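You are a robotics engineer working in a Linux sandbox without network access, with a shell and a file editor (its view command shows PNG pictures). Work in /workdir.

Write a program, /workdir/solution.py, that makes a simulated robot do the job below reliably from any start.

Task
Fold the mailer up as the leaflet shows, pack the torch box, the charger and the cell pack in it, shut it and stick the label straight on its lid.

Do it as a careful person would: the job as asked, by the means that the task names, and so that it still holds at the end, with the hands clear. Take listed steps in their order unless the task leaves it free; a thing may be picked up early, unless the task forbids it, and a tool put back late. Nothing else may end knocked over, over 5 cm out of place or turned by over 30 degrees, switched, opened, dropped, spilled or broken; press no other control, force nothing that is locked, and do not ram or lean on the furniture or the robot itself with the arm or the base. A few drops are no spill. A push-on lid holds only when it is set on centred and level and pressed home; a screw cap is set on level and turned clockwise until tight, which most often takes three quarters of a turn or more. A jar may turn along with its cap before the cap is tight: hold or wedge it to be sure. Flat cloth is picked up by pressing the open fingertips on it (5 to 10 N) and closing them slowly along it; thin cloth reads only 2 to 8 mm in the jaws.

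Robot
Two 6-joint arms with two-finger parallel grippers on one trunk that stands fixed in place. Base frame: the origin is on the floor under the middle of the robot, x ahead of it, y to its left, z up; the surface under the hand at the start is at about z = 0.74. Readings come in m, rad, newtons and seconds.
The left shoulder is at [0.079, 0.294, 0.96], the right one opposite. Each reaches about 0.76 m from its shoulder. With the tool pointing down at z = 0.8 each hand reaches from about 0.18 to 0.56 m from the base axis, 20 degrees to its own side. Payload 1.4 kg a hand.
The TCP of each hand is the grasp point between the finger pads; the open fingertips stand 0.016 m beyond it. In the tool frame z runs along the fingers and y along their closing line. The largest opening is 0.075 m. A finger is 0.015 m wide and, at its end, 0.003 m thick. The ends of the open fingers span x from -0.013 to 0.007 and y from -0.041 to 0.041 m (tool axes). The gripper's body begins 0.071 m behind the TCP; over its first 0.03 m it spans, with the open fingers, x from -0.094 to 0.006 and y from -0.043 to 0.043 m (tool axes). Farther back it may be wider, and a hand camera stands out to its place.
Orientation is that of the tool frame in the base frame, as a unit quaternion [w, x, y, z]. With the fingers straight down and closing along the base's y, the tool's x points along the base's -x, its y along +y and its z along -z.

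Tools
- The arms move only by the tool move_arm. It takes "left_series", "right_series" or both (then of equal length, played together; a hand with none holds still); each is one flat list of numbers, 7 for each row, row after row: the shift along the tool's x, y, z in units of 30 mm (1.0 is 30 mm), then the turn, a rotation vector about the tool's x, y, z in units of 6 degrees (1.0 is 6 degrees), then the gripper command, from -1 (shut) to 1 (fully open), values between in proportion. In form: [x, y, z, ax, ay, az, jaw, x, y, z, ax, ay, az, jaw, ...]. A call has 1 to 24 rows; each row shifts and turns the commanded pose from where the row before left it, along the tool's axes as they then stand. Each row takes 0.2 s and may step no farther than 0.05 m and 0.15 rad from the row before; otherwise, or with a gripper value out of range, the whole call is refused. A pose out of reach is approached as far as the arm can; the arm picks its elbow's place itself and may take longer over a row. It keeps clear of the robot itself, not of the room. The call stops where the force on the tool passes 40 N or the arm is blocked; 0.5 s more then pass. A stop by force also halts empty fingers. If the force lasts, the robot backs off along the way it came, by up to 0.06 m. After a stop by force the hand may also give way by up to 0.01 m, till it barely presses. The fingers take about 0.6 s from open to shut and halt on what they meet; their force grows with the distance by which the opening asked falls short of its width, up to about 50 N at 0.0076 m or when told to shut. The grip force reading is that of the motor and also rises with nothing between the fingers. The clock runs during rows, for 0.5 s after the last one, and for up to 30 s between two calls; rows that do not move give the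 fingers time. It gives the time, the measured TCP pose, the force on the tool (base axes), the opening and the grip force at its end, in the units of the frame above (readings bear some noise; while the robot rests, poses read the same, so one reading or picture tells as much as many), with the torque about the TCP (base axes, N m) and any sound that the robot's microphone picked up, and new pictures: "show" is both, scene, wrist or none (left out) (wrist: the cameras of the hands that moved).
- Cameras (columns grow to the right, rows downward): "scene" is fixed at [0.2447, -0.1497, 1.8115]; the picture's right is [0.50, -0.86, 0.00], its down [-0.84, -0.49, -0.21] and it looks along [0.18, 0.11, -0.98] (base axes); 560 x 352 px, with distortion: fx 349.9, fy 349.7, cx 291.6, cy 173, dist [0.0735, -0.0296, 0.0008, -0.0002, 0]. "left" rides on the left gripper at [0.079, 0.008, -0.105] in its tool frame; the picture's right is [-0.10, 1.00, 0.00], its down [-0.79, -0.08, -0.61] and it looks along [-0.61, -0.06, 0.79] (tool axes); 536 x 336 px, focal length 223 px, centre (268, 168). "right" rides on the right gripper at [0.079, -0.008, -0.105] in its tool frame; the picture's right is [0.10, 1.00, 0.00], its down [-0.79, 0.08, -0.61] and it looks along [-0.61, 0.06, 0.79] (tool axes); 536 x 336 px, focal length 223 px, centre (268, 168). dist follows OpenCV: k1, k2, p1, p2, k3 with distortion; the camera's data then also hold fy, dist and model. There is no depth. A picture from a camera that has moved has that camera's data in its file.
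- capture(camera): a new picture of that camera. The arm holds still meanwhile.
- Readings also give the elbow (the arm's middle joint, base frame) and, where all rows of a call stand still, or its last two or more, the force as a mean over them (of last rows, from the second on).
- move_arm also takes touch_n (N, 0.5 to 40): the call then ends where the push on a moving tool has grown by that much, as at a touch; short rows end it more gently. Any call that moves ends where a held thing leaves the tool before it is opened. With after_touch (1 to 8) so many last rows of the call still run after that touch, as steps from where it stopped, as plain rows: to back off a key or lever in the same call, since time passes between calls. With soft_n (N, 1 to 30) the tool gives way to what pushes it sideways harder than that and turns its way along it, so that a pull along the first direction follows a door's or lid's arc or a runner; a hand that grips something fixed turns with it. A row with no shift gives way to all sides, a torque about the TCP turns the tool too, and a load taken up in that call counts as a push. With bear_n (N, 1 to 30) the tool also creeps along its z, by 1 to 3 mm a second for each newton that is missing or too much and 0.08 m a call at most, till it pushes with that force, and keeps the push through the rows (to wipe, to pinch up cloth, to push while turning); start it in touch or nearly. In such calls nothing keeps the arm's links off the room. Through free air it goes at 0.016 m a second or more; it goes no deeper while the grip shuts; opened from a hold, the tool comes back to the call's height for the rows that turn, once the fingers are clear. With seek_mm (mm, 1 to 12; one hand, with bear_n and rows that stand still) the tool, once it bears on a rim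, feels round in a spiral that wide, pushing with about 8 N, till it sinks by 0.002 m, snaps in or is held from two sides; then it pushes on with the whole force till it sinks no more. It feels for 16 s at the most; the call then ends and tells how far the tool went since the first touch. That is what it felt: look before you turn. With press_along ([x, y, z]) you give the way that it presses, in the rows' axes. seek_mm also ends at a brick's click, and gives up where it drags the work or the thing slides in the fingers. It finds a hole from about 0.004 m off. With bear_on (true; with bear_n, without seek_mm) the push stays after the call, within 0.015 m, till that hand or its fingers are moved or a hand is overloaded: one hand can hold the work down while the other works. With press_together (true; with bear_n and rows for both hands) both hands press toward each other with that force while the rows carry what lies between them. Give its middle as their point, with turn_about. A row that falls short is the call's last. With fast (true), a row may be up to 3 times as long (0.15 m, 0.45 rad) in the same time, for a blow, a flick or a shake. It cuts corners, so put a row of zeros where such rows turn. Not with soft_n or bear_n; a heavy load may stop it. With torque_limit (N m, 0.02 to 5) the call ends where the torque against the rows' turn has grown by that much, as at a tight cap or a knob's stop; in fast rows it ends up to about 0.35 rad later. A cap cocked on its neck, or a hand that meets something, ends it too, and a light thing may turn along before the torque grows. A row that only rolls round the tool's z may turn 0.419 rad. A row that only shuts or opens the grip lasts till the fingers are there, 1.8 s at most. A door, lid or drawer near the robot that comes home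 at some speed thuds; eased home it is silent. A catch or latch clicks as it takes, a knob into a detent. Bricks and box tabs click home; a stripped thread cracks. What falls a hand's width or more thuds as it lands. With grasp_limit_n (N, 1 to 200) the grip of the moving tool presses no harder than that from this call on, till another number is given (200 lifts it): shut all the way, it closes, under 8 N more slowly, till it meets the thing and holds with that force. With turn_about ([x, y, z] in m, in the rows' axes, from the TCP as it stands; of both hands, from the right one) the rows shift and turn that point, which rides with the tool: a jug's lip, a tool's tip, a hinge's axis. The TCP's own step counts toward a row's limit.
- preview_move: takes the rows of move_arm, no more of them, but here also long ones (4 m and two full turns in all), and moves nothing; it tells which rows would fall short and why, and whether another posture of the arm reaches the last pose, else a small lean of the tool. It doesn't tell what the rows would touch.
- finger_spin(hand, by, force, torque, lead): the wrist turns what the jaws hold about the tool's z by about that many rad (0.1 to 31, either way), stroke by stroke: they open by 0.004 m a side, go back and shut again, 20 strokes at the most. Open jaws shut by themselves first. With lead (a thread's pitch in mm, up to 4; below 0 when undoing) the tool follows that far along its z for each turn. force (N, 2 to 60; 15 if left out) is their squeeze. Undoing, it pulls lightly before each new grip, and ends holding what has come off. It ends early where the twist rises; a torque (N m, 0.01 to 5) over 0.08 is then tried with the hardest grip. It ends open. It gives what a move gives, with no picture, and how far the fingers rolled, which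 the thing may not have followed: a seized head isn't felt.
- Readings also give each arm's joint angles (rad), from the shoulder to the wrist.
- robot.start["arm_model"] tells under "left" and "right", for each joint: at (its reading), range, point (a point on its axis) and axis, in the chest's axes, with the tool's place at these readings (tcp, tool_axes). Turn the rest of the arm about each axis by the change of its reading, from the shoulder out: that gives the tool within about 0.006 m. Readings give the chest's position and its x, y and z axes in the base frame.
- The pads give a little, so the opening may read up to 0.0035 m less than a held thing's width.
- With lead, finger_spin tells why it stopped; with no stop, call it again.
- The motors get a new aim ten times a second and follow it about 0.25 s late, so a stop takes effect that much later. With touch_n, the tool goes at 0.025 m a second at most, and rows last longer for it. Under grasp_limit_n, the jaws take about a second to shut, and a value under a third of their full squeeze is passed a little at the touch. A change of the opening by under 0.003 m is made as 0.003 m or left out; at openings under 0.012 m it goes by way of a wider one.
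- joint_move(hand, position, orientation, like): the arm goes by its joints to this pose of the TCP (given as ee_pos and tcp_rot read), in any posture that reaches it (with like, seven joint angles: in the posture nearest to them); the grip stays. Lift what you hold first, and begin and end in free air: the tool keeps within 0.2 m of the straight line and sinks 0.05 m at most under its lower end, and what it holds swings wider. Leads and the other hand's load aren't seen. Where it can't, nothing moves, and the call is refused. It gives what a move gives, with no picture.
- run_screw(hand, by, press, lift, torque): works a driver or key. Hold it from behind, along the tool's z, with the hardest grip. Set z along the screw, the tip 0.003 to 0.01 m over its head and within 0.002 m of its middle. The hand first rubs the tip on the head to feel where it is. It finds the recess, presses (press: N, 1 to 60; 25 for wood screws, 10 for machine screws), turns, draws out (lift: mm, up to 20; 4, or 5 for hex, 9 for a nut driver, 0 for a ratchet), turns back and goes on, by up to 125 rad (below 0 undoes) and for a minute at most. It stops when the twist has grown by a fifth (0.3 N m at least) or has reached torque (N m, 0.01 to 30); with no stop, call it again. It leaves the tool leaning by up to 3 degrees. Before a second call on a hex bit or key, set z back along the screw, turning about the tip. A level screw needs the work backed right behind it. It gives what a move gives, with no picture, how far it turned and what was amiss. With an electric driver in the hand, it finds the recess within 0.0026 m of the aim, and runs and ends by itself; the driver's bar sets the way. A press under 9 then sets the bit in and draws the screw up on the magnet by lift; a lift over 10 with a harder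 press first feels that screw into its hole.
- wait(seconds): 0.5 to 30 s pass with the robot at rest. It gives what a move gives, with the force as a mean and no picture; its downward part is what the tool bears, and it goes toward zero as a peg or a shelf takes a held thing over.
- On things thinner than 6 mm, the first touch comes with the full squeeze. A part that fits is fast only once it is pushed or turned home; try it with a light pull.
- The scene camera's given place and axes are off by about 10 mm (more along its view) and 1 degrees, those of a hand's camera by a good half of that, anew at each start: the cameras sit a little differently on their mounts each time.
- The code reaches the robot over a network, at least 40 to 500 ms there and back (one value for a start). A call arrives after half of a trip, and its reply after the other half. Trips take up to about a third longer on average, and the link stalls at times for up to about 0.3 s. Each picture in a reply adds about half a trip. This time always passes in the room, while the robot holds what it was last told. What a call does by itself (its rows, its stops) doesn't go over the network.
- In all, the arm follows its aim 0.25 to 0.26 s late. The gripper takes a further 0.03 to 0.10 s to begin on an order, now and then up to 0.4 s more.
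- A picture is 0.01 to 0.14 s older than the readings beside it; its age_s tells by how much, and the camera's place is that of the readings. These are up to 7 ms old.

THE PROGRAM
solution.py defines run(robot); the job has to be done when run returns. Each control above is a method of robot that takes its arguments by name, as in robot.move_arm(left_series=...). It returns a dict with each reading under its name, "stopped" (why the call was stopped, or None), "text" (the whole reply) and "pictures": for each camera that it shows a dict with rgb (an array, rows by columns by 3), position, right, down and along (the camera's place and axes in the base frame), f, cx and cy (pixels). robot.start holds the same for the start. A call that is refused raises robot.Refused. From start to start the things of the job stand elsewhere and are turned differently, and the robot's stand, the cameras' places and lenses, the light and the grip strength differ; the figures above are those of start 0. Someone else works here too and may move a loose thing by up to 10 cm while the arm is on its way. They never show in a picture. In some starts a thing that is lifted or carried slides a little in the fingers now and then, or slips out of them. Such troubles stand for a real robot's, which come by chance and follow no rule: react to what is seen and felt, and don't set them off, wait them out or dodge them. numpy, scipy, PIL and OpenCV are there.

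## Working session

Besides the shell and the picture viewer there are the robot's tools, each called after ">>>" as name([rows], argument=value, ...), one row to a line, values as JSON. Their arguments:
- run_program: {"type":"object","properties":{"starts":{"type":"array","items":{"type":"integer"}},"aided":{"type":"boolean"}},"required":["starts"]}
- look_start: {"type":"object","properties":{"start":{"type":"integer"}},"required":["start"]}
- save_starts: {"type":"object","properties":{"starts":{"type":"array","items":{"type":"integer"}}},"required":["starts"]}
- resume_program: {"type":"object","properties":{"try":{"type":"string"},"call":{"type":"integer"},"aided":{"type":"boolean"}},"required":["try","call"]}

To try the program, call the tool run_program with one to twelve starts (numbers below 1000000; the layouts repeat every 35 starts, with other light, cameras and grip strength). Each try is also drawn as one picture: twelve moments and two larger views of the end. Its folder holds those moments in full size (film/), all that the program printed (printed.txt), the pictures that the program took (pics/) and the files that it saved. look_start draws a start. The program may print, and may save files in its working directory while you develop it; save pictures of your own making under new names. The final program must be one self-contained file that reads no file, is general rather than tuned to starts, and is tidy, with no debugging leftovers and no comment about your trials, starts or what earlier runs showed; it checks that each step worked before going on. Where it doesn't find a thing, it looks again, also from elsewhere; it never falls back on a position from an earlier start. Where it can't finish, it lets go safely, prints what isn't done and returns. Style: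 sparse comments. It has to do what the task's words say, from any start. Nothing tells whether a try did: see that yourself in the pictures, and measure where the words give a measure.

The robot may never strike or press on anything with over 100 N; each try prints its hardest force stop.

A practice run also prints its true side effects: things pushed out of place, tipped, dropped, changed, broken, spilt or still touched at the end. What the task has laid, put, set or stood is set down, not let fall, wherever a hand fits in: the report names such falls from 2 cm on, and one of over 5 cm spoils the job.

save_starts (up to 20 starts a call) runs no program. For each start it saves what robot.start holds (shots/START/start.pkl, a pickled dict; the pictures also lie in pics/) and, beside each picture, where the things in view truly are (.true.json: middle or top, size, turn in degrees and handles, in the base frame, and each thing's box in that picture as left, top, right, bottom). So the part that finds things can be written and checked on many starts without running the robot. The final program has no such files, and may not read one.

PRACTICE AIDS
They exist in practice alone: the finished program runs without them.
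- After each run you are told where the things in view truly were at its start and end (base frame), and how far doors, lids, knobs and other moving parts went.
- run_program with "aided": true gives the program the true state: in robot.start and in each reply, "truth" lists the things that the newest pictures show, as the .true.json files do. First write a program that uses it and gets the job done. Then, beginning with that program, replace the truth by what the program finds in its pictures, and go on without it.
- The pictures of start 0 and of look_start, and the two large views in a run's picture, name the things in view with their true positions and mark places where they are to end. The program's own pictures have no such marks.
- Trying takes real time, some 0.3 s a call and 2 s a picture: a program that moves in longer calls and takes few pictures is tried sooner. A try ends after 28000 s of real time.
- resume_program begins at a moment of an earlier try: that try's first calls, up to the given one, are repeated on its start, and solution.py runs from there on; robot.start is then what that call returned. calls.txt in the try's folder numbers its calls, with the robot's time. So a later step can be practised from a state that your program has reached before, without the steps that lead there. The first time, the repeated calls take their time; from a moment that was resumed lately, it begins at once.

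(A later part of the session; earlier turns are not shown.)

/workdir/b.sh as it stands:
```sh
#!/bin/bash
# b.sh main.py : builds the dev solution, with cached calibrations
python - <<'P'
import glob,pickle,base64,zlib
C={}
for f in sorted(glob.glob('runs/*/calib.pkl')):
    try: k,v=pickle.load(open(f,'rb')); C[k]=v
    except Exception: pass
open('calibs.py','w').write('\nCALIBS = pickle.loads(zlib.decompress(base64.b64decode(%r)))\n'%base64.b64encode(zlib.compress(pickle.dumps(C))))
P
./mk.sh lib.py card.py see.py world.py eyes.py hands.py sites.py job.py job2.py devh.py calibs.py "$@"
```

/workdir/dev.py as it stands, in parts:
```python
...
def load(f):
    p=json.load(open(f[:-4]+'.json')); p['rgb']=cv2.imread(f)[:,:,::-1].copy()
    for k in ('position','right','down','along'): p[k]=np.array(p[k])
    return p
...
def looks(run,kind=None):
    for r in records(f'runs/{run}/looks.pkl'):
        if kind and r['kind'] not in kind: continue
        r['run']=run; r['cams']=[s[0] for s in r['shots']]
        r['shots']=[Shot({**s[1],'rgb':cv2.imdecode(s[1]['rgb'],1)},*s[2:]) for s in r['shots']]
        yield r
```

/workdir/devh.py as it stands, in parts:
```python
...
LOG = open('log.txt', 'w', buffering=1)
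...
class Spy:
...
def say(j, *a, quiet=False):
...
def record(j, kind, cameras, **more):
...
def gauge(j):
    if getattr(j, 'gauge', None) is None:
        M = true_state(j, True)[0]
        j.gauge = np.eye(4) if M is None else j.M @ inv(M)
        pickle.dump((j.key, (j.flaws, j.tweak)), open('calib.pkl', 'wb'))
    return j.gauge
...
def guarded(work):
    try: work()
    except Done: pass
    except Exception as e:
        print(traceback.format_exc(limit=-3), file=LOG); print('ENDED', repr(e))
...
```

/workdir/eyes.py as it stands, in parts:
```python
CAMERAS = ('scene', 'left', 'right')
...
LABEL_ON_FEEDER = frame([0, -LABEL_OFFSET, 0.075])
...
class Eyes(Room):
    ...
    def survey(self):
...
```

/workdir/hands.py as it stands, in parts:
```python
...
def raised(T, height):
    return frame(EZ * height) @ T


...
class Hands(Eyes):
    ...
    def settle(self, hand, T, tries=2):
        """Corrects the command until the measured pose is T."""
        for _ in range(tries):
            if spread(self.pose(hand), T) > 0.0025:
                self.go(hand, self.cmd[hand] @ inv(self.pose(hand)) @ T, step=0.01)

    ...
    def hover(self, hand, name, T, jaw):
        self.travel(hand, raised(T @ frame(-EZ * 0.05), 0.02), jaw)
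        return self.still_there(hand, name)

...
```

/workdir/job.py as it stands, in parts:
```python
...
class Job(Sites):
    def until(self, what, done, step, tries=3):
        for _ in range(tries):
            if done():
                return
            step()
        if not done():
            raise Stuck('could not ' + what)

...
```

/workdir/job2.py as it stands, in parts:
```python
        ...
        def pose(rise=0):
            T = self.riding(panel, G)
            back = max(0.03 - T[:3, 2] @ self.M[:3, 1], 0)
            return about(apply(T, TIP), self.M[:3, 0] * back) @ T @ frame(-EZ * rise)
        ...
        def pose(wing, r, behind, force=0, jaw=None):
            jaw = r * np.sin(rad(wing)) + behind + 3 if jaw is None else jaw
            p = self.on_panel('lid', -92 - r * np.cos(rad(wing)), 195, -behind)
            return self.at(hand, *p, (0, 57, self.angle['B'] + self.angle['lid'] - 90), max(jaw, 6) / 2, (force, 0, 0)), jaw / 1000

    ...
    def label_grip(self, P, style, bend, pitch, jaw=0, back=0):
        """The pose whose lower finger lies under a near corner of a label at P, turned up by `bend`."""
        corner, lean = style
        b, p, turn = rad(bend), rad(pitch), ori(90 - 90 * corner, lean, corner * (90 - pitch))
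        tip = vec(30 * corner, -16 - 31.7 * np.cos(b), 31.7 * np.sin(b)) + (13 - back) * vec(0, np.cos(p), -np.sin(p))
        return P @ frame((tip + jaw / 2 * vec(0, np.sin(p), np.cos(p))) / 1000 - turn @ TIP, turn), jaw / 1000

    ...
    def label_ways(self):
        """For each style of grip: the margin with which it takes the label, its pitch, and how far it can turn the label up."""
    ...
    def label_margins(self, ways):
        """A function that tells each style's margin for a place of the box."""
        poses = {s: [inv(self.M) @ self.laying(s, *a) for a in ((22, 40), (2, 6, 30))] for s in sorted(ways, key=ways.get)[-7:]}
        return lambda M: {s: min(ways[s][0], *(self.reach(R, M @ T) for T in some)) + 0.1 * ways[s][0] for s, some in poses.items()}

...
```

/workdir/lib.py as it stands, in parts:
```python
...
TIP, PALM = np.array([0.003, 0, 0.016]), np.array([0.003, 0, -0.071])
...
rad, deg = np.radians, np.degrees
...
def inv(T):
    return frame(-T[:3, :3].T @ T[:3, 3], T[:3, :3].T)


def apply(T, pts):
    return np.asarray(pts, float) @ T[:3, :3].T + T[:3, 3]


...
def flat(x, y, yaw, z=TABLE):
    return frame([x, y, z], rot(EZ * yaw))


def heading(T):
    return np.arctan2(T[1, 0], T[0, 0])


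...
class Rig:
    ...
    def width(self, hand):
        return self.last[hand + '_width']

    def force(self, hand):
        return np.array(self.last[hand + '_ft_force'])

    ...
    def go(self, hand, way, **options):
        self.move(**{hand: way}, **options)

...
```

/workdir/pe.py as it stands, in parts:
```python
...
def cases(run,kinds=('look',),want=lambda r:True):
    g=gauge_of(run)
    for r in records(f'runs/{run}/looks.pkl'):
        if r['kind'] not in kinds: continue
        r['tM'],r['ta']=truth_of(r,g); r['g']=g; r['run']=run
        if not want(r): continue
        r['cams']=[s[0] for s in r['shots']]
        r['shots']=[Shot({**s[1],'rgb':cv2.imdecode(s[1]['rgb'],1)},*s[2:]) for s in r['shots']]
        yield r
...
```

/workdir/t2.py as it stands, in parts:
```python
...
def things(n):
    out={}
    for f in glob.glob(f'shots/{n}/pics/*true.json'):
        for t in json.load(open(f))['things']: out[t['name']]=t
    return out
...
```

```bash
cd /workdir
cat mont.py | head -30; ls runs/108_start10/pics | grep png | awk -F_ '$1>=460 && $1<=482' | tr '\n' ' '; grep -n "label" runs/104_start1/log.txt | tail -22 | cut -c1-200;  grep -E "peel|gripped|under|label in" runs/104_start8/log.txt runs/104_start1/log.txt | cut -c1-170
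```

```text
import sys,cv2,numpy as np,glob
# usage: mont.py out scale cols files...   (wrist pictures are turned by 180 deg)
out,s,c=sys.argv[1],float(sys.argv[2]),int(sys.argv[3]); fs=sys.argv[4:]
ims=[]
for f in fs:
    im=cv2.imread(f)
    if f.endswith(('left.png','right.png')): im=im[::-1,::-1]
    im=cv2.resize(im,None,fx=s,fy=s,interpolation=cv2.INTER_CUBIC if s>1 else cv2.INTER_AREA)
    cv2.putText(im,f.split('/')[-1][:-4],(3,14),0,.5,(0,0,255),1)
    ims.append(im)
H=max(i.shape[0] for i in ims);W=max(i.shape[1] for i in ims)
ims=[cv2.copyMakeBorder(i,0,H-i.shape[0],0,W-i.shape[1],0) for i in ims]
while len(ims)%c: ims.append(ims[0]*0)
cv2.imwrite(out,np.vstack([np.hstack(ims[i:i+c]) for i in range(0,len(ims),c)]))
464_scene.png 465_left.png 466_right.png 469_scene.png 470_left.png 471_right.png 477_scene.png 478_left.png 479_right.png 279:#525 label (-1, 0) 45 88 0.029 | = 
281:#532 under [-31 -20 -0.194] [-30 -20.6 0.0988] label in tool [36.1 -11 26.7] on box (412 21 8) tilt 0 z [0.814, 0.816] feeder [0.514, -0.358, 0.777] | = 
282:#537 gripped 0.0002 label in tool [35.5 -18 36.7] on box (413 25 8) tilt 0 z [0.814, 0.838] feeder [0.514, -0.358, 0.777] | = 
291:#549 label in tool [32.3 1.43 54.1] on box (416 7 9) tilt 88 z [0.82, 0.915] feeder [0.514, -0.358, 0.777] | = 
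294:#561 label in tool [33.8 4.77 51.5] on box (15 5 -3) tilt 33 z [0.805, 0.859] feeder [0.514, -0.358, 0.777] | Li=96 Lt=83 Lo=90 Ri=98 Rt=81 Ro=90 F=89 B=91 lid=91 tuck=89 wL=102 wR=92 
295:#562 label in tool [33.5 -12 51.6] on box (16 7 -0) tilt 2 z [0.805, 0.818] feeder [0.514, -0.358, 0.777] | = 
296:#570 label in tool [-110 384 138] on box (16 6 -0) tilt 2 z [0.802, 0.806] feeder [0.514, -0.358, 0.777] | Li=96 Lt=83 Lo=90 Ri=98 Rt=81 Ro=90 F=89 B=91 lid=91 tuck=88 wL=102 wR=92 
297:#582 label in tool [-110 383 141] on box (16 6 -0) tilt 2 z [0.802, 0.806] feeder [0.514, -0.358, 0.777] | Li=96 Lt=83 Lo=90 Ri=98 Rt=81 Ro=90 F=89 lid=91 wL=102 wR=92 
298:#582 label | = 
299:== label #582 t=1170 real=2500 cpu=74
runs/104_start8/log.txt:#473 under [32.6 -6.32 -5.94] [30 -7.08 -8.44] label in tool [35.1 8.21 18] on box (353 -125 -1) tilt 0 z [0.814, 0.816] feeder [0.353, -0.382, 0.
runs/104_start8/log.txt:#478 gripped 0.0003 label in tool [32.3 20.7 30.5] on box (352 -125 -1) tilt 0 z [0.814, 0.846] feeder [0.353, -0.382, 0.777] | = (399 -20 -83)
runs/104_start8/log.txt:#479 peel 72 3 0.0004628 0 | = (399 -20 -83)
runs/104_start8/log.txt:#480 peel 72 6 0.001556 0 | = (399 -20 -83)
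runs/104_start8/log.txt:#481 peel 80 3 0.004092 5 | = (399 -20 -83)
runs/104_start8/log.txt:#482 peel 80 6 0.005935 8 | = (399 -20 -83)
runs/104_start8/log.txt:#483 peel 88 3 0.00434 5 | = (399 -20 -83)
runs/104_start8/log.txt:#484 peel 88 6 0.005892 6 | = (399 -20 -83)
runs/104_start8/log.txt:#488 label in tool [22.1 1.89 57.1] on box (353 -140 -1) tilt 88 z [0.822, 0.918] feeder [0.353, -0.382, 0.777] | = (399 -20 -83)
runs/104_start1/log.txt:#532 under [-31 -20 -0.194] [-30 -20.6 0.0988] label in tool [36.1 -11 26.7] on box (412 21 8) tilt 0 z [0.814, 0.816] feeder [0.514, -0.358, 0.77
runs/104_start1/log.txt:#537 gripped 0.0002 label in tool [35.5 -18 36.7] on box (413 25 8) tilt 0 z [0.814, 0.838] feeder [0.514, -0.358, 0.777] | = 
runs/104_start1/log.txt:#538 peel 60 3 -0.001246 0 | = 
runs/104_start1/log.txt:#539 peel 60 6 -0.0006614 0 | = 
runs/104_start1/log.txt:#540 peel 72 3 -4.352e-05 0 | = 
runs/104_start1/log.txt:#541 peel 72 6 0.0007727 0 | = 
runs/104_start1/log.txt:#542 peel 80 3 0.0007046 0 | = 
runs/104_start1/log.txt:#543 peel 80 6 0.00222 0 | = 
runs/104_start1/log.txt:#544 peel 88 3 0.002802 0 | = 
runs/104_start1/log.txt:#545 peel 88 6 0.004601 0 | = 
runs/104_start1/log.txt:#549 label in tool [32.3 1.43 54.1] on box (416 7 9) tilt 88 z [0.82, 0.915] feeder [0.514, -0.358, 0.777] | = 
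runs/104_start1/log.txt:#561 label in tool [33.8 4.77 51.5] on box (15 5 -3) tilt 33 z [0.805, 0.859] feeder [0.514, -0.358, 0.777] | Li=96 Lt=83 Lo=90 Ri=98 Rt=81 Ro=90 
runs/104_start1/log.txt:#562 label in tool [33.5 -12 51.6] on box (16 7 -0) tilt 2 z [0.805, 0.818] feeder [0.514, -0.358, 0.777] | = 
runs/104_start1/log.txt:#570 label in tool [-110 384 138] on box (16 6 -0) tilt 2 z [0.802, 0.806] feeder [0.514, -0.358, 0.777] | Li=96 Lt=83 Lo=90 Ri=98 Rt=81 Ro=90 F=8
runs/104_start1/log.txt:#582 label in tool [-110 383 141] on box (16 6 -0) tilt 2 z [0.802, 0.806] feeder [0.514, -0.358, 0.777] | Li=96 Lt=83 Lo=90 Ri=98 Rt=81 Ro=90 F=8
```

```bash
cd /workdir && p=runs/108_start10/pics; python mont.py v/a.png 1.2 2 $p/466_right.png $p/471_right.png $p/479_right.png $p/477_scene.png; python - <<'E'
import pickle,json
for r in __import__('itertools').count():
    break
f=open('/workdir/runs/108_start10/looks.pkl','rb')
try:
  while True:
    r=pickle.load(f)
    if r['kind'] in('label','hover'): print(r['call'],json.dumps(r['known'].get('label'))[:600])
except EOFError: pass
print(json.dumps(r['known'].get('label feeder')))
print([k for k in r['known'] if 'label' in k])
E
```

```text
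463 {"name": "label", "centre": [0.544, -0.272, 0.815], "size": [0.095, 0.095, 0.0], "yaw": -62.0, "tilt": 0, "foot_top_z": [0.814, 0.816]}
471 {"name": "label", "centre": [0.546, -0.272, 0.824], "size": [0.095, 0.095, 0.0], "yaw": -62.0, "tilt": 0, "foot_top_z": [0.814, 0.834]}
479 {"name": "label", "centre": [0.555, -0.27, 0.816], "size": [0.095, 0.095, 0.0], "yaw": -64.0, "tilt": 0, "foot_top_z": [0.815, 0.816]}
492 {"name": "label", "centre": [0.555, -0.27, 0.816], "size": [0.095, 0.095, 0.0], "yaw": -64.0, "tilt": 0, "foot_top_z": [0.815, 0.816]}
513 {"name": "label", "centre": [0.555, -0.27, 0.816], "size": [0.095, 0.095, 0.0], "yaw": -64.0, "tilt": 0, "foot_top_z": [0.815, 0.816]}
{"name": "label feeder", "centre": [0.575, -0.256, 0.777], "size": [0.12, 0.118, 0.075], "yaw": -62.0, "tilt": 0, "foot_top_z": [0.74, 0.815]}
['label', 'label feeder']
```

View /workdir/v/a.png

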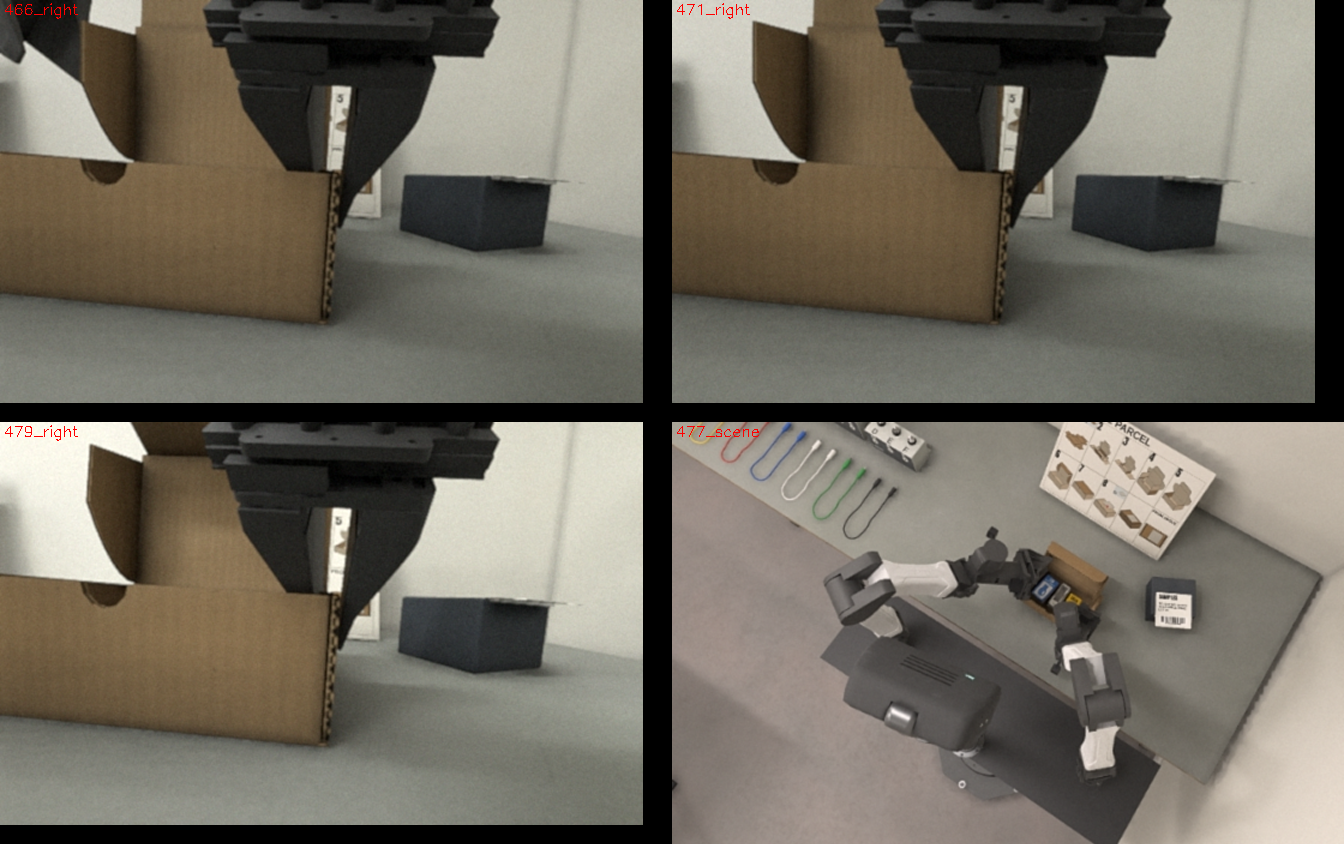

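```bash
cd /workdir && cat > px.py <<'E'
# px.py RUN scale cols CALL:cam ... -> v/a.png from looks.pkl
import sys,pickle,cv2,numpy as np
run,s,c=sys.argv[1],float(sys.argv[2]),int(sys.argv[3]); R={}
def load(run):
    if run not in R:
        R[run]=[]; f=open(f'runs/{run}/looks.pkl','rb')
        try:
            while True: R[run].append(pickle.load(f))
        except EOFError: pass
    return R[run]
ims=[]
for a in sys.argv[4:]:
    if a[0]=='@': run=a[1:]; continue
    n,cam=a.split(':'); r=min((r for r in load(run) if any(x[0][0]==cam[0] for x in r['shots'])),key=lambda r:abs(r['call']-int(n)))
    sh=[x for x in r['shots'] if x[0][0]==cam[0]][0]; im=cv2.imdecode(sh[1]['rgb'],1)[...,::-1]
    if cam[0]!='s': im=im[::-1,::-1]
    im=cv2.resize(np.ascontiguousarray(im),None,fx=s,fy=s,interpolation=cv2.INTER_CUBIC if s>1 else cv2.INTER_AREA)
    cv2.putText(im,'%s %d %s'%(run,r['call'],sh[0]),(3,14),0,.5,(0,0,255),1); ims.append(im)
H=max(i.shape[0] for i in ims);W=max(i.shape[1] for i in ims)
ims=[cv2.copyMakeBorder(i,0,H-i.shape[0],0,W-i.shape[1],0) for i in ims]
while len(ims)%c: ims.append(ims[0]*0)
cv2.imwrite('v/a.png',np.vstack([np.hstack(ims[i:i+c]) for i in range(0,len(ims),c)]))
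E
python px.py 108_start10 1.1 2 463:r 471:r 479:r 479:s @104_start1 537:r 549:r
```

```text
(no output)
```

View /workdir/v/a.png

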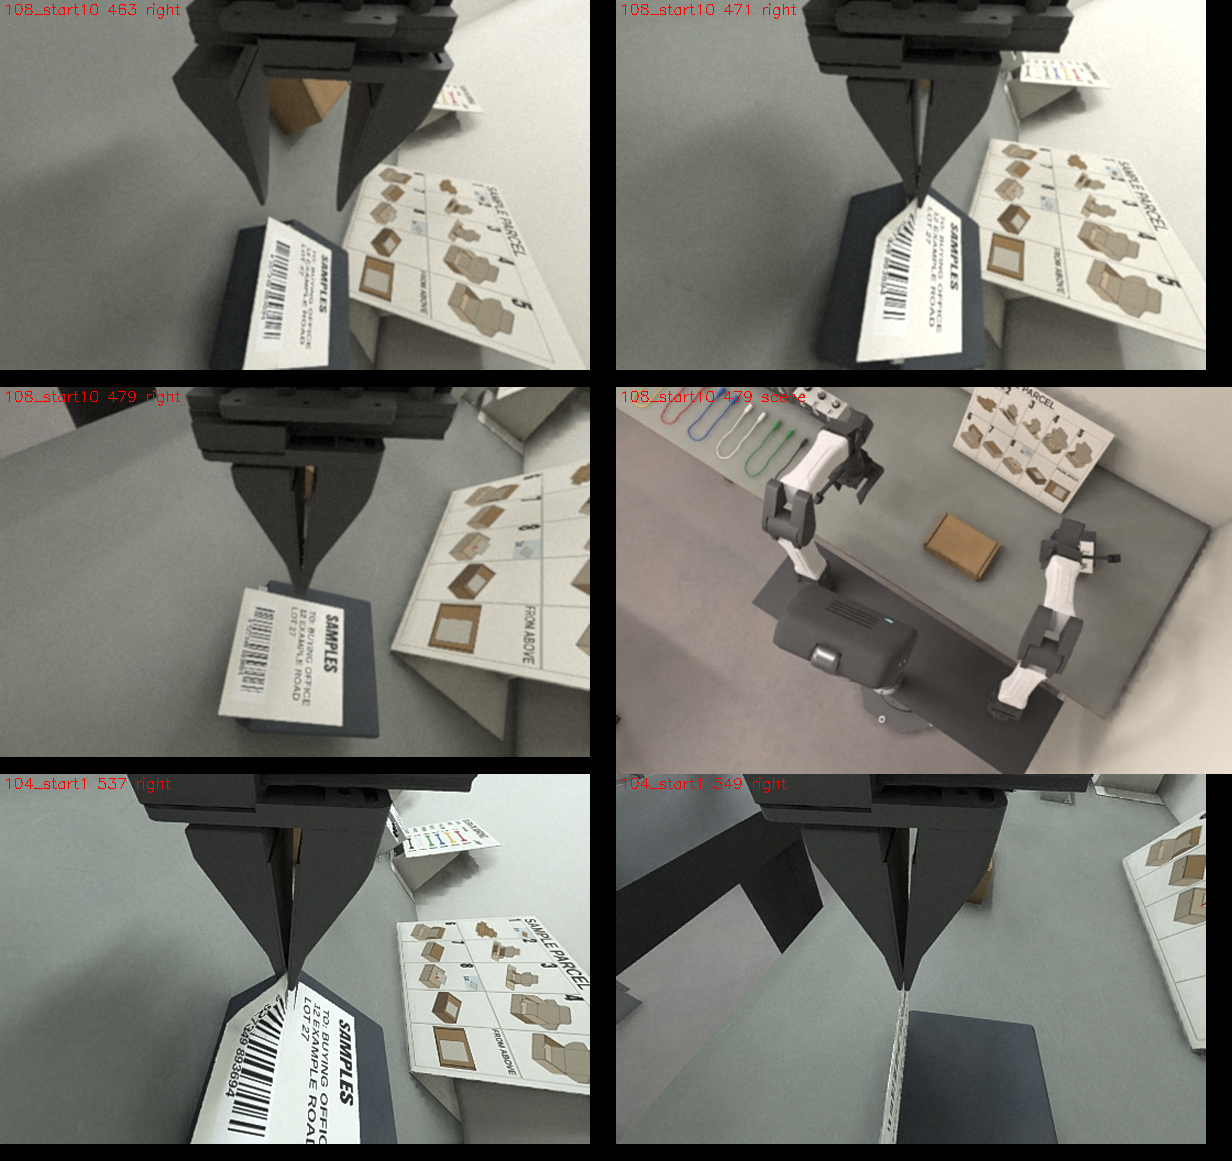

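```bash
cd /workdir && cat > m8.py <<'E'

def run(robot):
    self = j = Job(Spy(robot))
    def work():
        j.survey()
        ways = self.label_ways(); margins = self.label_margins(ways)
        site, _ = j.site('packing', lambda M: max(margins(M).values()))
        label = lambda: self.things['feeder'] @ LABEL_ON_FEEDER
        margins = margins(site)
        style = max(margins, key=margins.get)
        _, pitch, top = ways[style]
        self.say('label', style, pitch, top, margins[style])
        at = lambda *a: self.label_grip(label(), style, *a)
        jaw = min(18 + 13 * np.tan(rad(pitch)) + 12 / np.cos(rad(pitch)), 75)
        self.until('get at the label', lambda: self.hover(R, 'feeder', at(-14, pitch, jaw)[0], jaw / 1000), lambda: None)
        t = j.robot.known['label']; P0 = gauge(j) @ flat(*t['centre'][:2], rad(t['yaw']), 0.815)
        def tell(*a):
            t = j.robot.known['label']; c = apply(gauge(j), t['centre'])
            print('#%d' % j.robot.n, *a, 'tip %.0f %.1f %.1f' % tuple(apply(inv(P0) @ j.pose(R), TIP) * 1000), 'F %.0f %.0f %.0f' % tuple(P0[:3, :3].T @ j.force(R)), 'w%.1f' % (j.width(R) * 1000),
                  'c %.0f %.0f %.0f' % tuple(apply(inv(P0), c) * 1000), 'in tool %.0f %.0f %.0f' % tuple(apply(inv(j.pose(R)), c) * 1000), 'tilt', t['tilt'], 'yaw %.0f' % (t['yaw'] - deg(heading(inv(gauge(j)) @ P0))),
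                  'z', [round(z * 1000 - 815) for z in t['foot_top_z']], '' if 'label' in j.robot.truth else 'OLD', file=LOG)
        self.go(R, at(-14, pitch, jaw, 30), step=0.015)
        self.settle(R, at(-14, pitch, jaw, 30)[0])
        off = self.cmd[R] @ inv(at(-14, pitch, jaw, 30)[0])
        shifted = lambda *way: [(off @ T, w) for T, w in (at(*a) for a in way)]
        self.go(R, shifted((-14, pitch, jaw)), step=0.01, rest=1); tell('under')
        self.go(R, shifted(*[(b, pitch, jaw) for b in np.linspace(0, pitch, 4)]), step=0.005, rest=1); tell('bent')
        self.go(R, shifted(*[(pitch, pitch, w) for w in np.linspace(jaw, 0, 7)]), step=0.005, rest=3, grasp_limit_n=200); tell('shut')
        self.record('label', [R])
        for p in np.linspace(pitch, top, 3)[1:]:
            self.go(R, off @ at(p, p)[0], step=0.005, rest=1); tell('turn', p)
        T = self.cmd[R]
        for z in (4, 8, 12, 16, 20, 25, 30, 40, 50, 65, 80):
            self.go(R, raised(T, z / 1000), step=0.004); tell('up', z)
        self.record('label', CAMERAS); tell('end')
    guarded(work)
E
./b.sh m8.py
```

```text
built
```

>>> run_program(starts=[1,2,4,6,7,8,9,10,11,12,17,30], aided=true)

```text
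start 1: the program ran to its end; ended at 81 s after 43 calls; force stops 0; side effects: sp label is still touched; picture: runs/109_start1/film.png
truly, at the start (base frame, m): mailer middle [0.411, 0.055, 0.741], turned -83.0 degrees; torch box middle [0.312, 0.351, 0.753], turned 141.0 degrees; mailer inside top [0.415, 0.055, 0.743], turned -83.0 degrees; charger middle [0.607, 0.314, 0.751], turned 164.0 degrees; cell pack middle [0.317, -0.252, 0.752], turned -79.0 degrees; label middle [0.479, -0.366, 0.815], turned -77.0 degrees; mailer right front ear middle [0.334, -0.078, 0.741], turned to -0.0 degrees (shut 90.0, open 0.0); mailer right wall top middle [0.43, -0.109, 0.741], turned to 0.0 degrees (shut 90.0, open 0.0); mailer right inner wall middle [0.434, -0.143, 0.741], turned to 0.0 degrees (shut 90.0, open 0.0); mailer right outer wall middle [0.426, -0.075, 0.741], turned to 0.0 degrees (shut 90.0, open 0.0); mailer left front ear middle [0.306, 0.166, 0.741], turned to -0.0 degrees (shut 90.0, open 0.0); mailer front wall middle [0.319, 0.044, 0.741], turned to 0.0 degrees (shut 90.0, open 0.0); mailer left outer wall middle [0.396, 0.184, 0.741], turned to 0.0 degrees (shut 90.0, open 0.0); mailer left wall top middle [0.392, 0.218, 0.741], turned to 0.0 degrees (shut 90.0, open 0.0); mailer left inner wall middle [0.388, 0.252, 0.741], turned to 0.0 degrees (shut 90.0, open 0.0); mailer right back ear middle [0.517, -0.056, 0.741], turned to 0.0 degrees (shut 90.0, open 0.0)
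truly, at the end (base frame, m): mailer middle [0.411, 0.055, 0.741], turned -83.0 degrees; torch box middle [0.312, 0.351, 0.753], turned 141.0 degrees; mailer inside top [0.415, 0.055, 0.743], turned -83.0 degrees; charger middle [0.607, 0.314, 0.751], turned 164.0 degrees; cell pack middle [0.317, -0.252, 0.752], turned -79.0 degrees; label middle [0.468, -0.374, 0.87], turned -75.0 degrees; label feeder middle [0.514, -0.359, 0.777], turned -77.0 degrees; mailer left inner wall middle [0.388, 0.252, 0.741], turned to 0.0 degrees (shut 90.0, open 0.0); mailer left wall top middle [0.392, 0.218, 0.741], turned to 0.0 degrees (shut 90.0, open 0.0); mailer right inner wall middle [0.434, -0.143, 0.741], turned to 0.0 degrees (shut 90.0, open 0.0); black lead middle [0.374, 0.545, 0.743]; mailer left outer wall middle [0.396, 0.184, 0.741], turned to 0.0 degrees (shut 90.0, open 0.0); mailer left front ear middle [0.306, 0.166, 0.741], turned to -0.0 degrees (shut 90.0, open 0.0); mailer right wall top middle [0.43, -0.109, 0.741], turned to 0.0 degrees (shut 90.0, open 0.0); black plug middle [0.486, 0.517, 0.746], turned -90.0 degrees; mailer right outer wall middle [0.426, -0.075, 0.741], turned to 0.0 degrees (shut 90.0, open 0.0)
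truly, parts that move: mailer right front ear turns from 90 (shut) to 0 (open) degrees: -0 at the start, -0 to -0 on the way, -0 at the end; mailer right wall top turns from 90 (shut) to 0 (open) degrees: 0 at the start, 0 to 0 on the way, 0 at the end; mailer right inner wall turns from 90 (shut) to 0 (open) degrees: 0 at the start, 0 to 0 on the way, 0 at the end; mailer right outer wall turns from 90 (shut) to 0 (open) degrees: 0 at the start, 0 to 0 on the way, 0 at the end; mailer left front ear turns from 90 (shut) to 0 (open) degrees: -0 at the start, -0 to -0 on the way, -0 at the end; mailer front wall turns from 90 (shut) to 0 (open) degrees: 0 at the start, 0 to 0 on the way, 0 at the end; mailer left outer wall turns from 90 (shut) to 0 (open) degrees: 0 at the start, 0 to 0 on the way, 0 at the end; mailer left wall top turns from 90 (shut) to 0 (open) degrees: 0 at the start, 0 to 0 on the way, 0 at the end

start 2: the program ran to its end; ended at 57 s after 38 calls; force stops 0; side effects: sp label is still touched; picture: runs/109_start2/film.png
truly, at the start (base frame, m): mailer middle [0.336, 0.163, 0.741], turned -119.0 degrees; torch box middle [0.293, 0.424, 0.753], turned 32.0 degrees; mailer inside top [0.339, 0.161, 0.743], turned -119.0 degrees; charger middle [0.584, 0.303, 0.751], turned -155.0 degrees; cell pack middle [0.312, -0.197, 0.752], turned -94.0 degrees; label middle [0.456, -0.188, 0.815], turned -117.0 degrees; mailer right inner wall middle [0.239, -0.012, 0.741], turned to 0.0 degrees (shut 90.0, open 0.0); mailer right wall top middle [0.256, 0.018, 0.741], turned to 0.0 degrees (shut 90.0, open 0.0); mailer left front ear middle [0.315, 0.314, 0.741], turned to -0.0 degrees (shut 90.0, open 0.0); mailer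 front wall middle [0.255, 0.207, 0.741], turned to 0.0 degrees (shut 90.0, open 0.0); mailer right outer wall middle [0.273, 0.049, 0.741], turned to 0.0 degrees (shut 90.0, open 0.0); mailer right back ear middle [0.357, 0.011, 0.741], turned to 0.0 degrees (shut 90.0, open 0.0); mailer left outer wall middle [0.399, 0.276, 0.741], turned to 0.0 degrees (shut 90.0, open 0.0); mailer left wall top middle [0.416, 0.307, 0.741], turned to 0.0 degrees (shut 90.0, open 0.0); mailer right front ear middle [0.196, 0.1, 0.741], turned to -0.0 degrees (shut 90.0, open 0.0); mailer left inner wall middle [0.432, 0.337, 0.741], turned to 0.0 degrees (shut 90.0, open 0.0)
truly, at the end (base frame, m): mailer middle [0.336, 0.163, 0.741], turned -119.0 degrees; torch box middle [0.293, 0.424, 0.753], turned 32.0 degrees; mailer inside top [0.339, 0.161, 0.743], turned -119.0 degrees; charger middle [0.584, 0.303, 0.751], turned -155.0 degrees; cell pack middle [0.312, -0.197, 0.752], turned -94.0 degrees; label middle [0.441, -0.186, 0.874], turned -117.0 degrees; label feeder middle [0.488, -0.204, 0.777], turned -117.0 degrees; mailer left front ear middle [0.315, 0.314, 0.741], turned to -0.0 degrees (shut 90.0, open 0.0); mailer right lid wing middle [0.445, -0.024, 0.741], turned to 0.0 degrees (shut 90.0, open 0.0); mailer left wall top middle [0.416, 0.307, 0.741], turned to 0.0 degrees (shut 90.0, open 0.0); mailer left outer wall middle [0.399, 0.276, 0.741], turned to 0.0 degrees (shut 90.0, open 0.0); mailer left inner wall middle [0.432, 0.337, 0.741], turned to 0.0 degrees (shut 90.0, open 0.0); mailer front wall middle [0.255, 0.207, 0.741], turned to 0.0 degrees (shut 90.0, open 0.0); mailer right back ear middle [0.357, 0.011, 0.741], turned to 0.0 degrees (shut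 90.0, open 0.0); mailer tuck flap middle [0.574, 0.031, 0.741], turned to -0.0 degrees (shut 90.0, open 0.0); mailer lid middle [0.497, 0.073, 0.741], turned to -0.0 degrees (shut 90.0, open 0.0)
truly, parts that move: mailer right inner wall turns from 90 (shut) to 0 (open) degrees: 0 at the start, 0 to 0 on the way, 0 at the end; mailer right wall top turns from 90 (shut) to 0 (open) degrees: 0 at the start, 0 to 0 on the way, 0 at the end; mailer left front ear turns from 90 (shut) to 0 (open) degrees: -0 at the start, -0 to -0 on the way, -0 at the end; mailer front wall turns from 90 (shut) to 0 (open) degrees: 0 at the start, 0 to 0 on the way, 0 at the end; mailer right outer wall turns from 90 (shut) to 0 (open) degrees: 0 at the start, 0 to 0 on the way, 0 at the end; mailer right back ear turns from 90 (shut) to 0 (open) degrees: 0 at the start, 0 to 0 on the way, 0 at the end; mailer left outer wall turns from 90 (shut) to 0 (open) degrees: 0 at the start, 0 to 0 on the way, 0 at the end; mailer left wall top turns from 90 (shut) to 0 (open) degrees: 0 at the start, 0 to 0 on the way, 0 at the end

start 4: the program ran to its end; ended at 67 s after 39 calls; force stops 0; side effects: sp label is still touched; picture: runs/109_start4/film.png
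truly, at the start (base frame, m): mailer middle [0.496, 0.15, 0.741], turned 121.0 degrees; torch box middle [0.302, 0.296, 0.753], turned -10.0 degrees; mailer inside top [0.493, 0.148, 0.743], turned 121.0 degrees; charger middle [0.577, 0.391, 0.751], turned -52.0 degrees; cell pack middle [0.285, -0.137, 0.752], turned 34.0 degrees; label middle [0.506, -0.225, 0.815], turned -78.0 degrees; mailer tuck flap middle [0.262, 0.011, 0.741], turned to -0.0 degrees (shut 90.0, open 0.0); mailer right back ear middle [0.355, 0.208, 0.741], turned to 0.0 degrees (shut 90.0, open 0.0); mailer lid middle [0.338, 0.056, 0.741], turned to -0.0 degrees (shut 90.0, open 0.0); mailer left lid wing middle [0.393, -0.04, 0.741], turned to 0.0 degrees (shut 90.0, open 0.0); mailer right lid wing middle [0.28, 0.15, 0.741], turned to 0.0 degrees (shut 90.0, open 0.0); mailer right inner wall middle [0.394, 0.321, 0.741], turned to 0.0 degrees (shut 90.0, open 0.0); mailer right wall top middle [0.412, 0.292, 0.741], turned to 0.0 degrees (shut 90.0, open 0.0); mailer right outer wall middle [0.43, 0.262, 0.741], turned to 0.0 degrees (shut 90.0, open 0.0); mailer back wall middle [0.416, 0.102, 0.741], turned to -0.0 degrees (shut 90.0, open 0.0); mailer left back ear middle [0.48, -0.002, 0.741], turned to 0.0 degrees (shut 90.0, open 0.0)
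truly, at the end (base frame, m): mailer middle [0.496, 0.15, 0.741], turned 121.0 degrees; torch box middle [0.302, 0.296, 0.753], turned -10.0 degrees; mailer inside top [0.493, 0.148, 0.743], turned 121.0 degrees; charger middle [0.577, 0.391, 0.751], turned -52.0 degrees; cell pack middle [0.285, -0.137, 0.752], turned 34.0 degrees; label middle [0.49, -0.231, 0.873], turned -77.0 degrees; label feeder middle [0.541, -0.217, 0.777], turned -78.0 degrees; mailer right inner wall middle [0.394, 0.321, 0.741], turned to 0.0 degrees (shut 90.0, open 0.0); mailer right wall top middle [0.412, 0.292, 0.741], turned to 0.0 degrees (shut 90.0, open 0.0); mailer right outer wall middle [0.43, 0.262, 0.741], turned to 0.0 degrees (shut 90.0, open 0.0); mailer right back ear middle [0.355, 0.208, 0.741], turned to 0.0 degrees (shut 90.0, open 0.0); mailer left lid wing middle [0.393, -0.04, 0.741], turned to 0.0 degrees (shut 90.0, open 0.0); mailer left back ear middle [0.48, -0.002, 0.741], turned to 0.0 degrees (shut 90.0, open 0.0); mailer left inner wall middle [0.598, -0.021, 0.741], turned to 0.0 degrees (shut 90.0, open 0.0); mailer right front ear middle [0.512, 0.302, 0.741], turned to -0.0 degrees (shut 90.0, open 0.0); mailer left wall top middle [0.58, 0.008, 0.741], turned to 0.0 degrees (shut 90.0, open 0.0)
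truly, parts that move: mailer tuck flap turns from 90 (shut) to 0 (open) degrees: -0 at the start, -0 to -0 on the way, -0 at the end; mailer right back ear turns from 90 (shut) to 0 (open) degrees: 0 at the start, 0 to 0 on the way, 0 at the end; mailer lid turns from 90 (shut) to 0 (open) degrees: -0 at the start, -0 to -0 on the way, -0 at the end; mailer left lid wing turns from 90 (shut) to 0 (open) degrees: 0 at the start, 0 to 0 on the way, 0 at the end; mailer right lid wing turns from 90 (shut) to 0 (open) degrees: 0 at the start, 0 to 0 on the way, 0 at the end; mailer right inner wall turns from 90 (shut) to 0 (open) degrees: 0 at the start, 0 to 0 on the way, 0 at the end; mailer right wall top turns from 90 (shut) to 0 (open) degrees: 0 at the start, 0 to 0 on the way, 0 at the end; mailer right outer wall turns from 90 (shut) to 0 (open) degrees: 0 at the start, 0 to 0 on the way, 0 at the end

start 6: the program ran to its end; ended at 59 s after 37 calls; force stops 0; side effects: sp label is still touched; picture: runs/109_start6/film.png
truly, at the start (base frame, m): mailer middle [0.436, -0.074, 0.741], turned 82.0 degrees; torch box middle [0.387, 0.301, 0.753], turned -88.0 degrees; mailer inside top [0.432, -0.074, 0.743], turned 82.0 degrees; charger middle [0.542, 0.238, 0.751], turned -8.0 degrees; cell pack middle [0.426, -0.411, 0.752], turned -3.0 degrees; label middle [0.532, -0.384, 0.815], turned -57.0 degrees; black lead middle [0.374, 0.495, 0.743]; mailer left lid wing middle [0.238, -0.159, 0.741], turned to 0.0 degrees (shut 90.0, open 0.0); mailer left back ear middle [0.329, -0.183, 0.741], turned to 0.0 degrees (shut 90.0, open 0.0); black plug middle [0.486, 0.467, 0.746], turned -90.0 degrees; mailer lid middle [0.253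, -0.05, 0.741], turned to -0.0 degrees (shut 90.0, open 0.0); mailer back wall middle [0.344, -0.062, 0.741], turned to -0.0 degrees (shut 90.0, open 0.0); mailer left outer wall middle [0.419, -0.203, 0.741], turned to 0.0 degrees (shut 90.0, open 0.0); mailer left wall top middle [0.414, -0.238, 0.741], turned to 0.0 degrees (shut 90.0, open 0.0); black plug middle [0.486, 0.523, 0.746], turned -90.0 degrees; mailer left inner wall middle [0.409, -0.272, 0.741], turned to 0.0 degrees (shut 90.0, open 0.0)
truly, at the end (base frame, m): mailer middle [0.436, -0.074, 0.741], turned 82.0 degrees; torch box middle [0.387, 0.301, 0.753], turned -88.0 degrees; mailer inside top [0.432, -0.074, 0.743], turned 82.0 degrees; charger middle [0.542, 0.238, 0.751], turned -8.0 degrees; cell pack middle [0.426, -0.411, 0.752], turned -3.0 degrees; label middle [0.521, -0.391, 0.873], turned -55.0 degrees; label feeder middle [0.563, -0.365, 0.777], turned -57.0 degrees; black lead middle [0.374, 0.495, 0.743]; mailer left inner wall middle [0.409, -0.272, 0.741], turned to 0.0 degrees (shut 90.0, open 0.0); mailer left front ear middle [0.511, -0.208, 0.741], turned to -0.0 degrees (shut 90.0, open 0.0); mailer left wall top middle [0.414, -0.238, 0.741], turned to 0.0 degrees (shut 90.0, open 0.0); black plug middle [0.486, 0.467, 0.746], turned -90.0 degrees; mailer left outer wall middle [0.419, -0.203, 0.741], turned to 0.0 degrees (shut 90.0, open 0.0); black plug middle [0.486, 0.523, 0.746], turned -90.0 degrees; green plug middle [0.486, 0.582, 0.746], turned -90.0 degrees; mailer right inner wall middle [0.463, 0.123, 0.741], turned to 0.0 degrees (shut 90.0, open 0.0)
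truly, parts that move: mailer left lid wing turns from 90 (shut) to 0 (open) degrees: 0 at the start, 0 to 0 on the way, 0 at the end; mailer left back ear turns from 90 (shut) to 0 (open) degrees: 0 at the start, 0 to 0 on the way, 0 at the end; mailer lid turns from 90 (shut) to 0 (open) degrees: -0 at the start, -0 to -0 on the way, -0 at the end; mailer back wall turns from 90 (shut) to 0 (open) degrees: -0 at the start, -0 to -0 on the way, -0 at the end; mailer left outer wall turns from 90 (shut) to 0 (open) degrees: 0 at the start, 0 to 0 on the way, 0 at the end; mailer left wall top turns from 90 (shut) to 0 (open) degrees: 0 at the start, 0 to 0 on the way, 0 at the end; mailer left inner wall turns from 90 (shut) to 0 (open) degrees: 0 at the start, 0 to 0 on the way, 0 at the end; mailer left front ear turns from 90 (shut) to 0 (open) degrees: -0 at the start, -0 to -0 on the way, -0 at the end

start 7: the program ran to its end; ended at 67 s after 36 calls; force stops 0; side effects: sp label is still touched; picture: runs/109_start7/film.png
truly, at the start (base frame, m): mailer middle [0.445, 0.086, 0.741], turned -103.0 degrees; torch box middle [0.595, 0.38, 0.753], turned -136.0 degrees; mailer inside top [0.449, 0.085, 0.743], turned -103.0 degrees; charger middle [0.378, 0.364, 0.751], turned -20.0 degrees; cell pack middle [0.411, -0.438, 0.752], turned 168.0 degrees; label middle [0.649, -0.372, 0.815], turned -94.0 degrees; mailer front wall middle [0.354, 0.107, 0.741], turned to 0.0 degrees (shut 90.0, open 0.0); mailer left front ear middle [0.384, 0.226, 0.741], turned to -0.0 degrees (shut 90.0, open 0.0); mailer right front ear middle [0.327, -0.012, 0.741], turned to -0.0 degrees (shut 90.0, open 0.0); mailer left outer wall middle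 [0.475, 0.212, 0.741], turned to 0.0 degrees (shut 90.0, open 0.0); mailer right outer wall middle [0.415, -0.041, 0.741], turned to 0.0 degrees (shut 90.0, open 0.0); mailer left wall top middle [0.483, 0.246, 0.741], turned to 0.0 degrees (shut 90.0, open 0.0); mailer right wall top middle [0.407, -0.075, 0.741], turned to 0.0 degrees (shut 90.0, open 0.0); mailer left inner wall middle [0.491, 0.28, 0.741], turned to 0.0 degrees (shut 90.0, open 0.0); mailer back wall middle [0.535, 0.064, 0.741], turned to -0.0 degrees (shut 90.0, open 0.0); mailer right inner wall middle [0.399, -0.108, 0.741], turned to 0.0 degrees (shut 90.0, open 0.0)
truly, at the end (base frame, m): mailer middle [0.445, 0.086, 0.741], turned -103.0 degrees; torch box middle [0.595, 0.38, 0.753], turned -136.0 degrees; mailer inside top [0.449, 0.085, 0.743], turned -103.0 degrees; charger middle [0.378, 0.364, 0.751], turned -20.0 degrees; cell pack middle [0.411, -0.438, 0.752], turned 168.0 degrees; label middle [0.646, -0.373, 0.839], turned -93.0 degrees; label feeder middle [0.677, -0.374, 0.784], turned -93.0 degrees; mailer left front ear middle [0.384, 0.226, 0.741], turned to -0.0 degrees (shut 90.0, open 0.0); black lead middle [0.424, 0.545, 0.743]; mailer left inner wall middle [0.491, 0.28, 0.741], turned to 0.0 degrees (shut 90.0, open 0.0); mailer right lid wing middle [0.6, -0.064, 0.741], turned to 0.0 degrees (shut 90.0, open 0.0); mailer left wall top middle [0.483, 0.246, 0.741], turned to 0.0 degrees (shut 90.0, open 0.0); mailer left outer wall middle [0.475, 0.212, 0.741], turned to 0.0 degrees (shut 90.0, open 0.0); mailer right back ear middle [0.506, -0.054, 0.741], turned to 0.0 degrees (shut 90.0, open 0.0); mailer front wall middle [0.354, 0.107, 0.741], turned to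 0.0 degrees (shut 90.0, open 0.0); mailer right inner wall middle [0.399, -0.108, 0.741], turned to 0.0 degrees (shut 90.0, open 0.0)
truly, parts that move: mailer front wall turns from 90 (shut) to 0 (open) degrees: 0 at the start, 0 to 0 on the way, 0 at the end; mailer left front ear turns from 90 (shut) to 0 (open) degrees: -0 at the start, -0 to -0 on the way, -0 at the end; mailer right front ear turns from 90 (shut) to 0 (open) degrees: -0 at the start, -0 to -0 on the way, -0 at the end; mailer left outer wall turns from 90 (shut) to 0 (open) degrees: 0 at the start, 0 to 0 on the way, 0 at the end; mailer right outer wall turns from 90 (shut) to 0 (open) degrees: 0 at the start, 0 to 0 on the way, 0 at the end; mailer left wall top turns from 90 (shut) to 0 (open) degrees: 0 at the start, 0 to 0 on the way, 0 at the end; mailer right wall top turns from 90 (shut) to 0 (open) degrees: 0 at the start, 0 to 0 on the way, 0 at the end; mailer left inner wall turns from 90 (shut) to 0 (open) degrees: 0 at the start, 0 to 0 on the way, 0 at the end

start 8: the program ran to its end; ended at 55 s after 34 calls; force stops 0; side effects: sp label is still touched; picture: runs/109_start8/film.png
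truly, at the start (base frame, m): mailer middle [0.306, 0.085, 0.741], turned -89.0 degrees; torch box middle [0.36, 0.394, 0.753], turned -136.0 degrees; mailer inside top [0.31, 0.085, 0.743], turned -89.0 degrees; charger middle [0.475, 0.293, 0.751], turned -142.0 degrees; cell pack middle [0.406, -0.118, 0.752], turned 115.0 degrees; label middle [0.318, -0.386, 0.815], turned -84.0 degrees; mailer right wall top middle [0.309, -0.079, 0.741], turned to 0.0 degrees (shut 90.0, open 0.0); mailer right outer wall middle [0.308, -0.045, 0.741], turned to 0.0 degrees (shut 90.0, open 0.0); mailer right inner wall middle [0.309, -0.114, 0.741], turned to 0.0 degrees (shut 90.0, open 0.0); mailer left back ear middle [0.395, 0.209, 0.741], turned to 0.0 degrees (shut 90.0, open 0.0); mailer left outer wall middle [0.303, 0.215, 0.741], turned to 0.0 degrees (shut 90.0, open 0.0); mailer left wall top middle [0.303, 0.25, 0.741], turned to 0.0 degrees (shut 90.0, open 0.0); mailer left inner wall middle [0.302, 0.284, 0.741], turned to 0.0 degrees (shut 90.0, open 0.0); mailer right back ear middle [0.4, -0.035, 0.741], turned to 0.0 degrees (shut 90.0, open 0.0); mailer right front ear middle [0.216, -0.039, 0.741], turned to -0.0 degrees (shut 90.0, open 0.0); mailer left lid wing middle [0.489, 0.199, 0.741], turned to 0.0 degrees (shut 90.0, open 0.0)
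truly, at the end (base frame, m): mailer middle [0.306, 0.085, 0.741], turned -89.0 degrees; torch box middle [0.36, 0.394, 0.753], turned -136.0 degrees; mailer inside top [0.31, 0.085, 0.743], turned -89.0 degrees; charger middle [0.475, 0.293, 0.751], turned -142.0 degrees; cell pack middle [0.406, -0.118, 0.752], turned 115.0 degrees; label middle [0.305, -0.39, 0.873], turned -83.0 degrees; label feeder middle [0.353, -0.382, 0.777], turned -84.0 degrees; mailer left inner wall middle [0.302, 0.284, 0.741], turned to 0.0 degrees (shut 90.0, open 0.0); mailer left wall top middle [0.303, 0.25, 0.741], turned to 0.0 degrees (shut 90.0, open 0.0); mailer left outer wall middle [0.303, 0.215, 0.741], turned to 0.0 degrees (shut 90.0, open 0.0); mailer left back ear middle [0.395, 0.209, 0.741], turned to 0.0 degrees (shut 90.0, open 0.0); black lead middle [0.324, 0.545, 0.743]; mailer left front ear middle [0.212, 0.206, 0.741], turned to -0.0 degrees (shut 90.0, open 0.0); black plug middle [0.436, 0.517, 0.746], turned -90.0 degrees; mailer left lid wing middle [0.489, 0.199, 0.741], turned to 0.0 degrees (shut 90.0, open 0.0); black plug middle [0.436, 0.573, 0.746], turned -90.0 degrees
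truly, parts that move: mailer right wall top turns from 90 (shut) to 0 (open) degrees: 0 at the start, 0 to 0 on the way, 0 at the end; mailer right outer wall turns from 90 (shut) to 0 (open) degrees: 0 at the start, 0 to 0 on the way, 0 at the end; mailer right inner wall turns from 90 (shut) to 0 (open) degrees: 0 at the start, 0 to 0 on the way, 0 at the end; mailer left back ear turns from 90 (shut) to 0 (open) degrees: 0 at the start, 0 to 0 on the way, 0 at the end; mailer left outer wall turns from 90 (shut) to 0 (open) degrees: 0 at the start, 0 to 0 on the way, 0 at the end; mailer left wall top turns from 90 (shut) to 0 (open) degrees: 0 at the start, 0 to 0 on the way, 0 at the end; mailer left inner wall turns from 90 (shut) to 0 (open) degrees: 0 at the start, 0 to 0 on the way, 0 at the end; mailer right back ear turns from 90 (shut) to 0 (open) degrees: 0 at the start, 0 to 0 on the way, 0 at the end

start 9: the program ran to its end; ended at 56 s after 38 calls; force stops 0; side effects: sp label is still touched; picture: runs/109_start9/film.png
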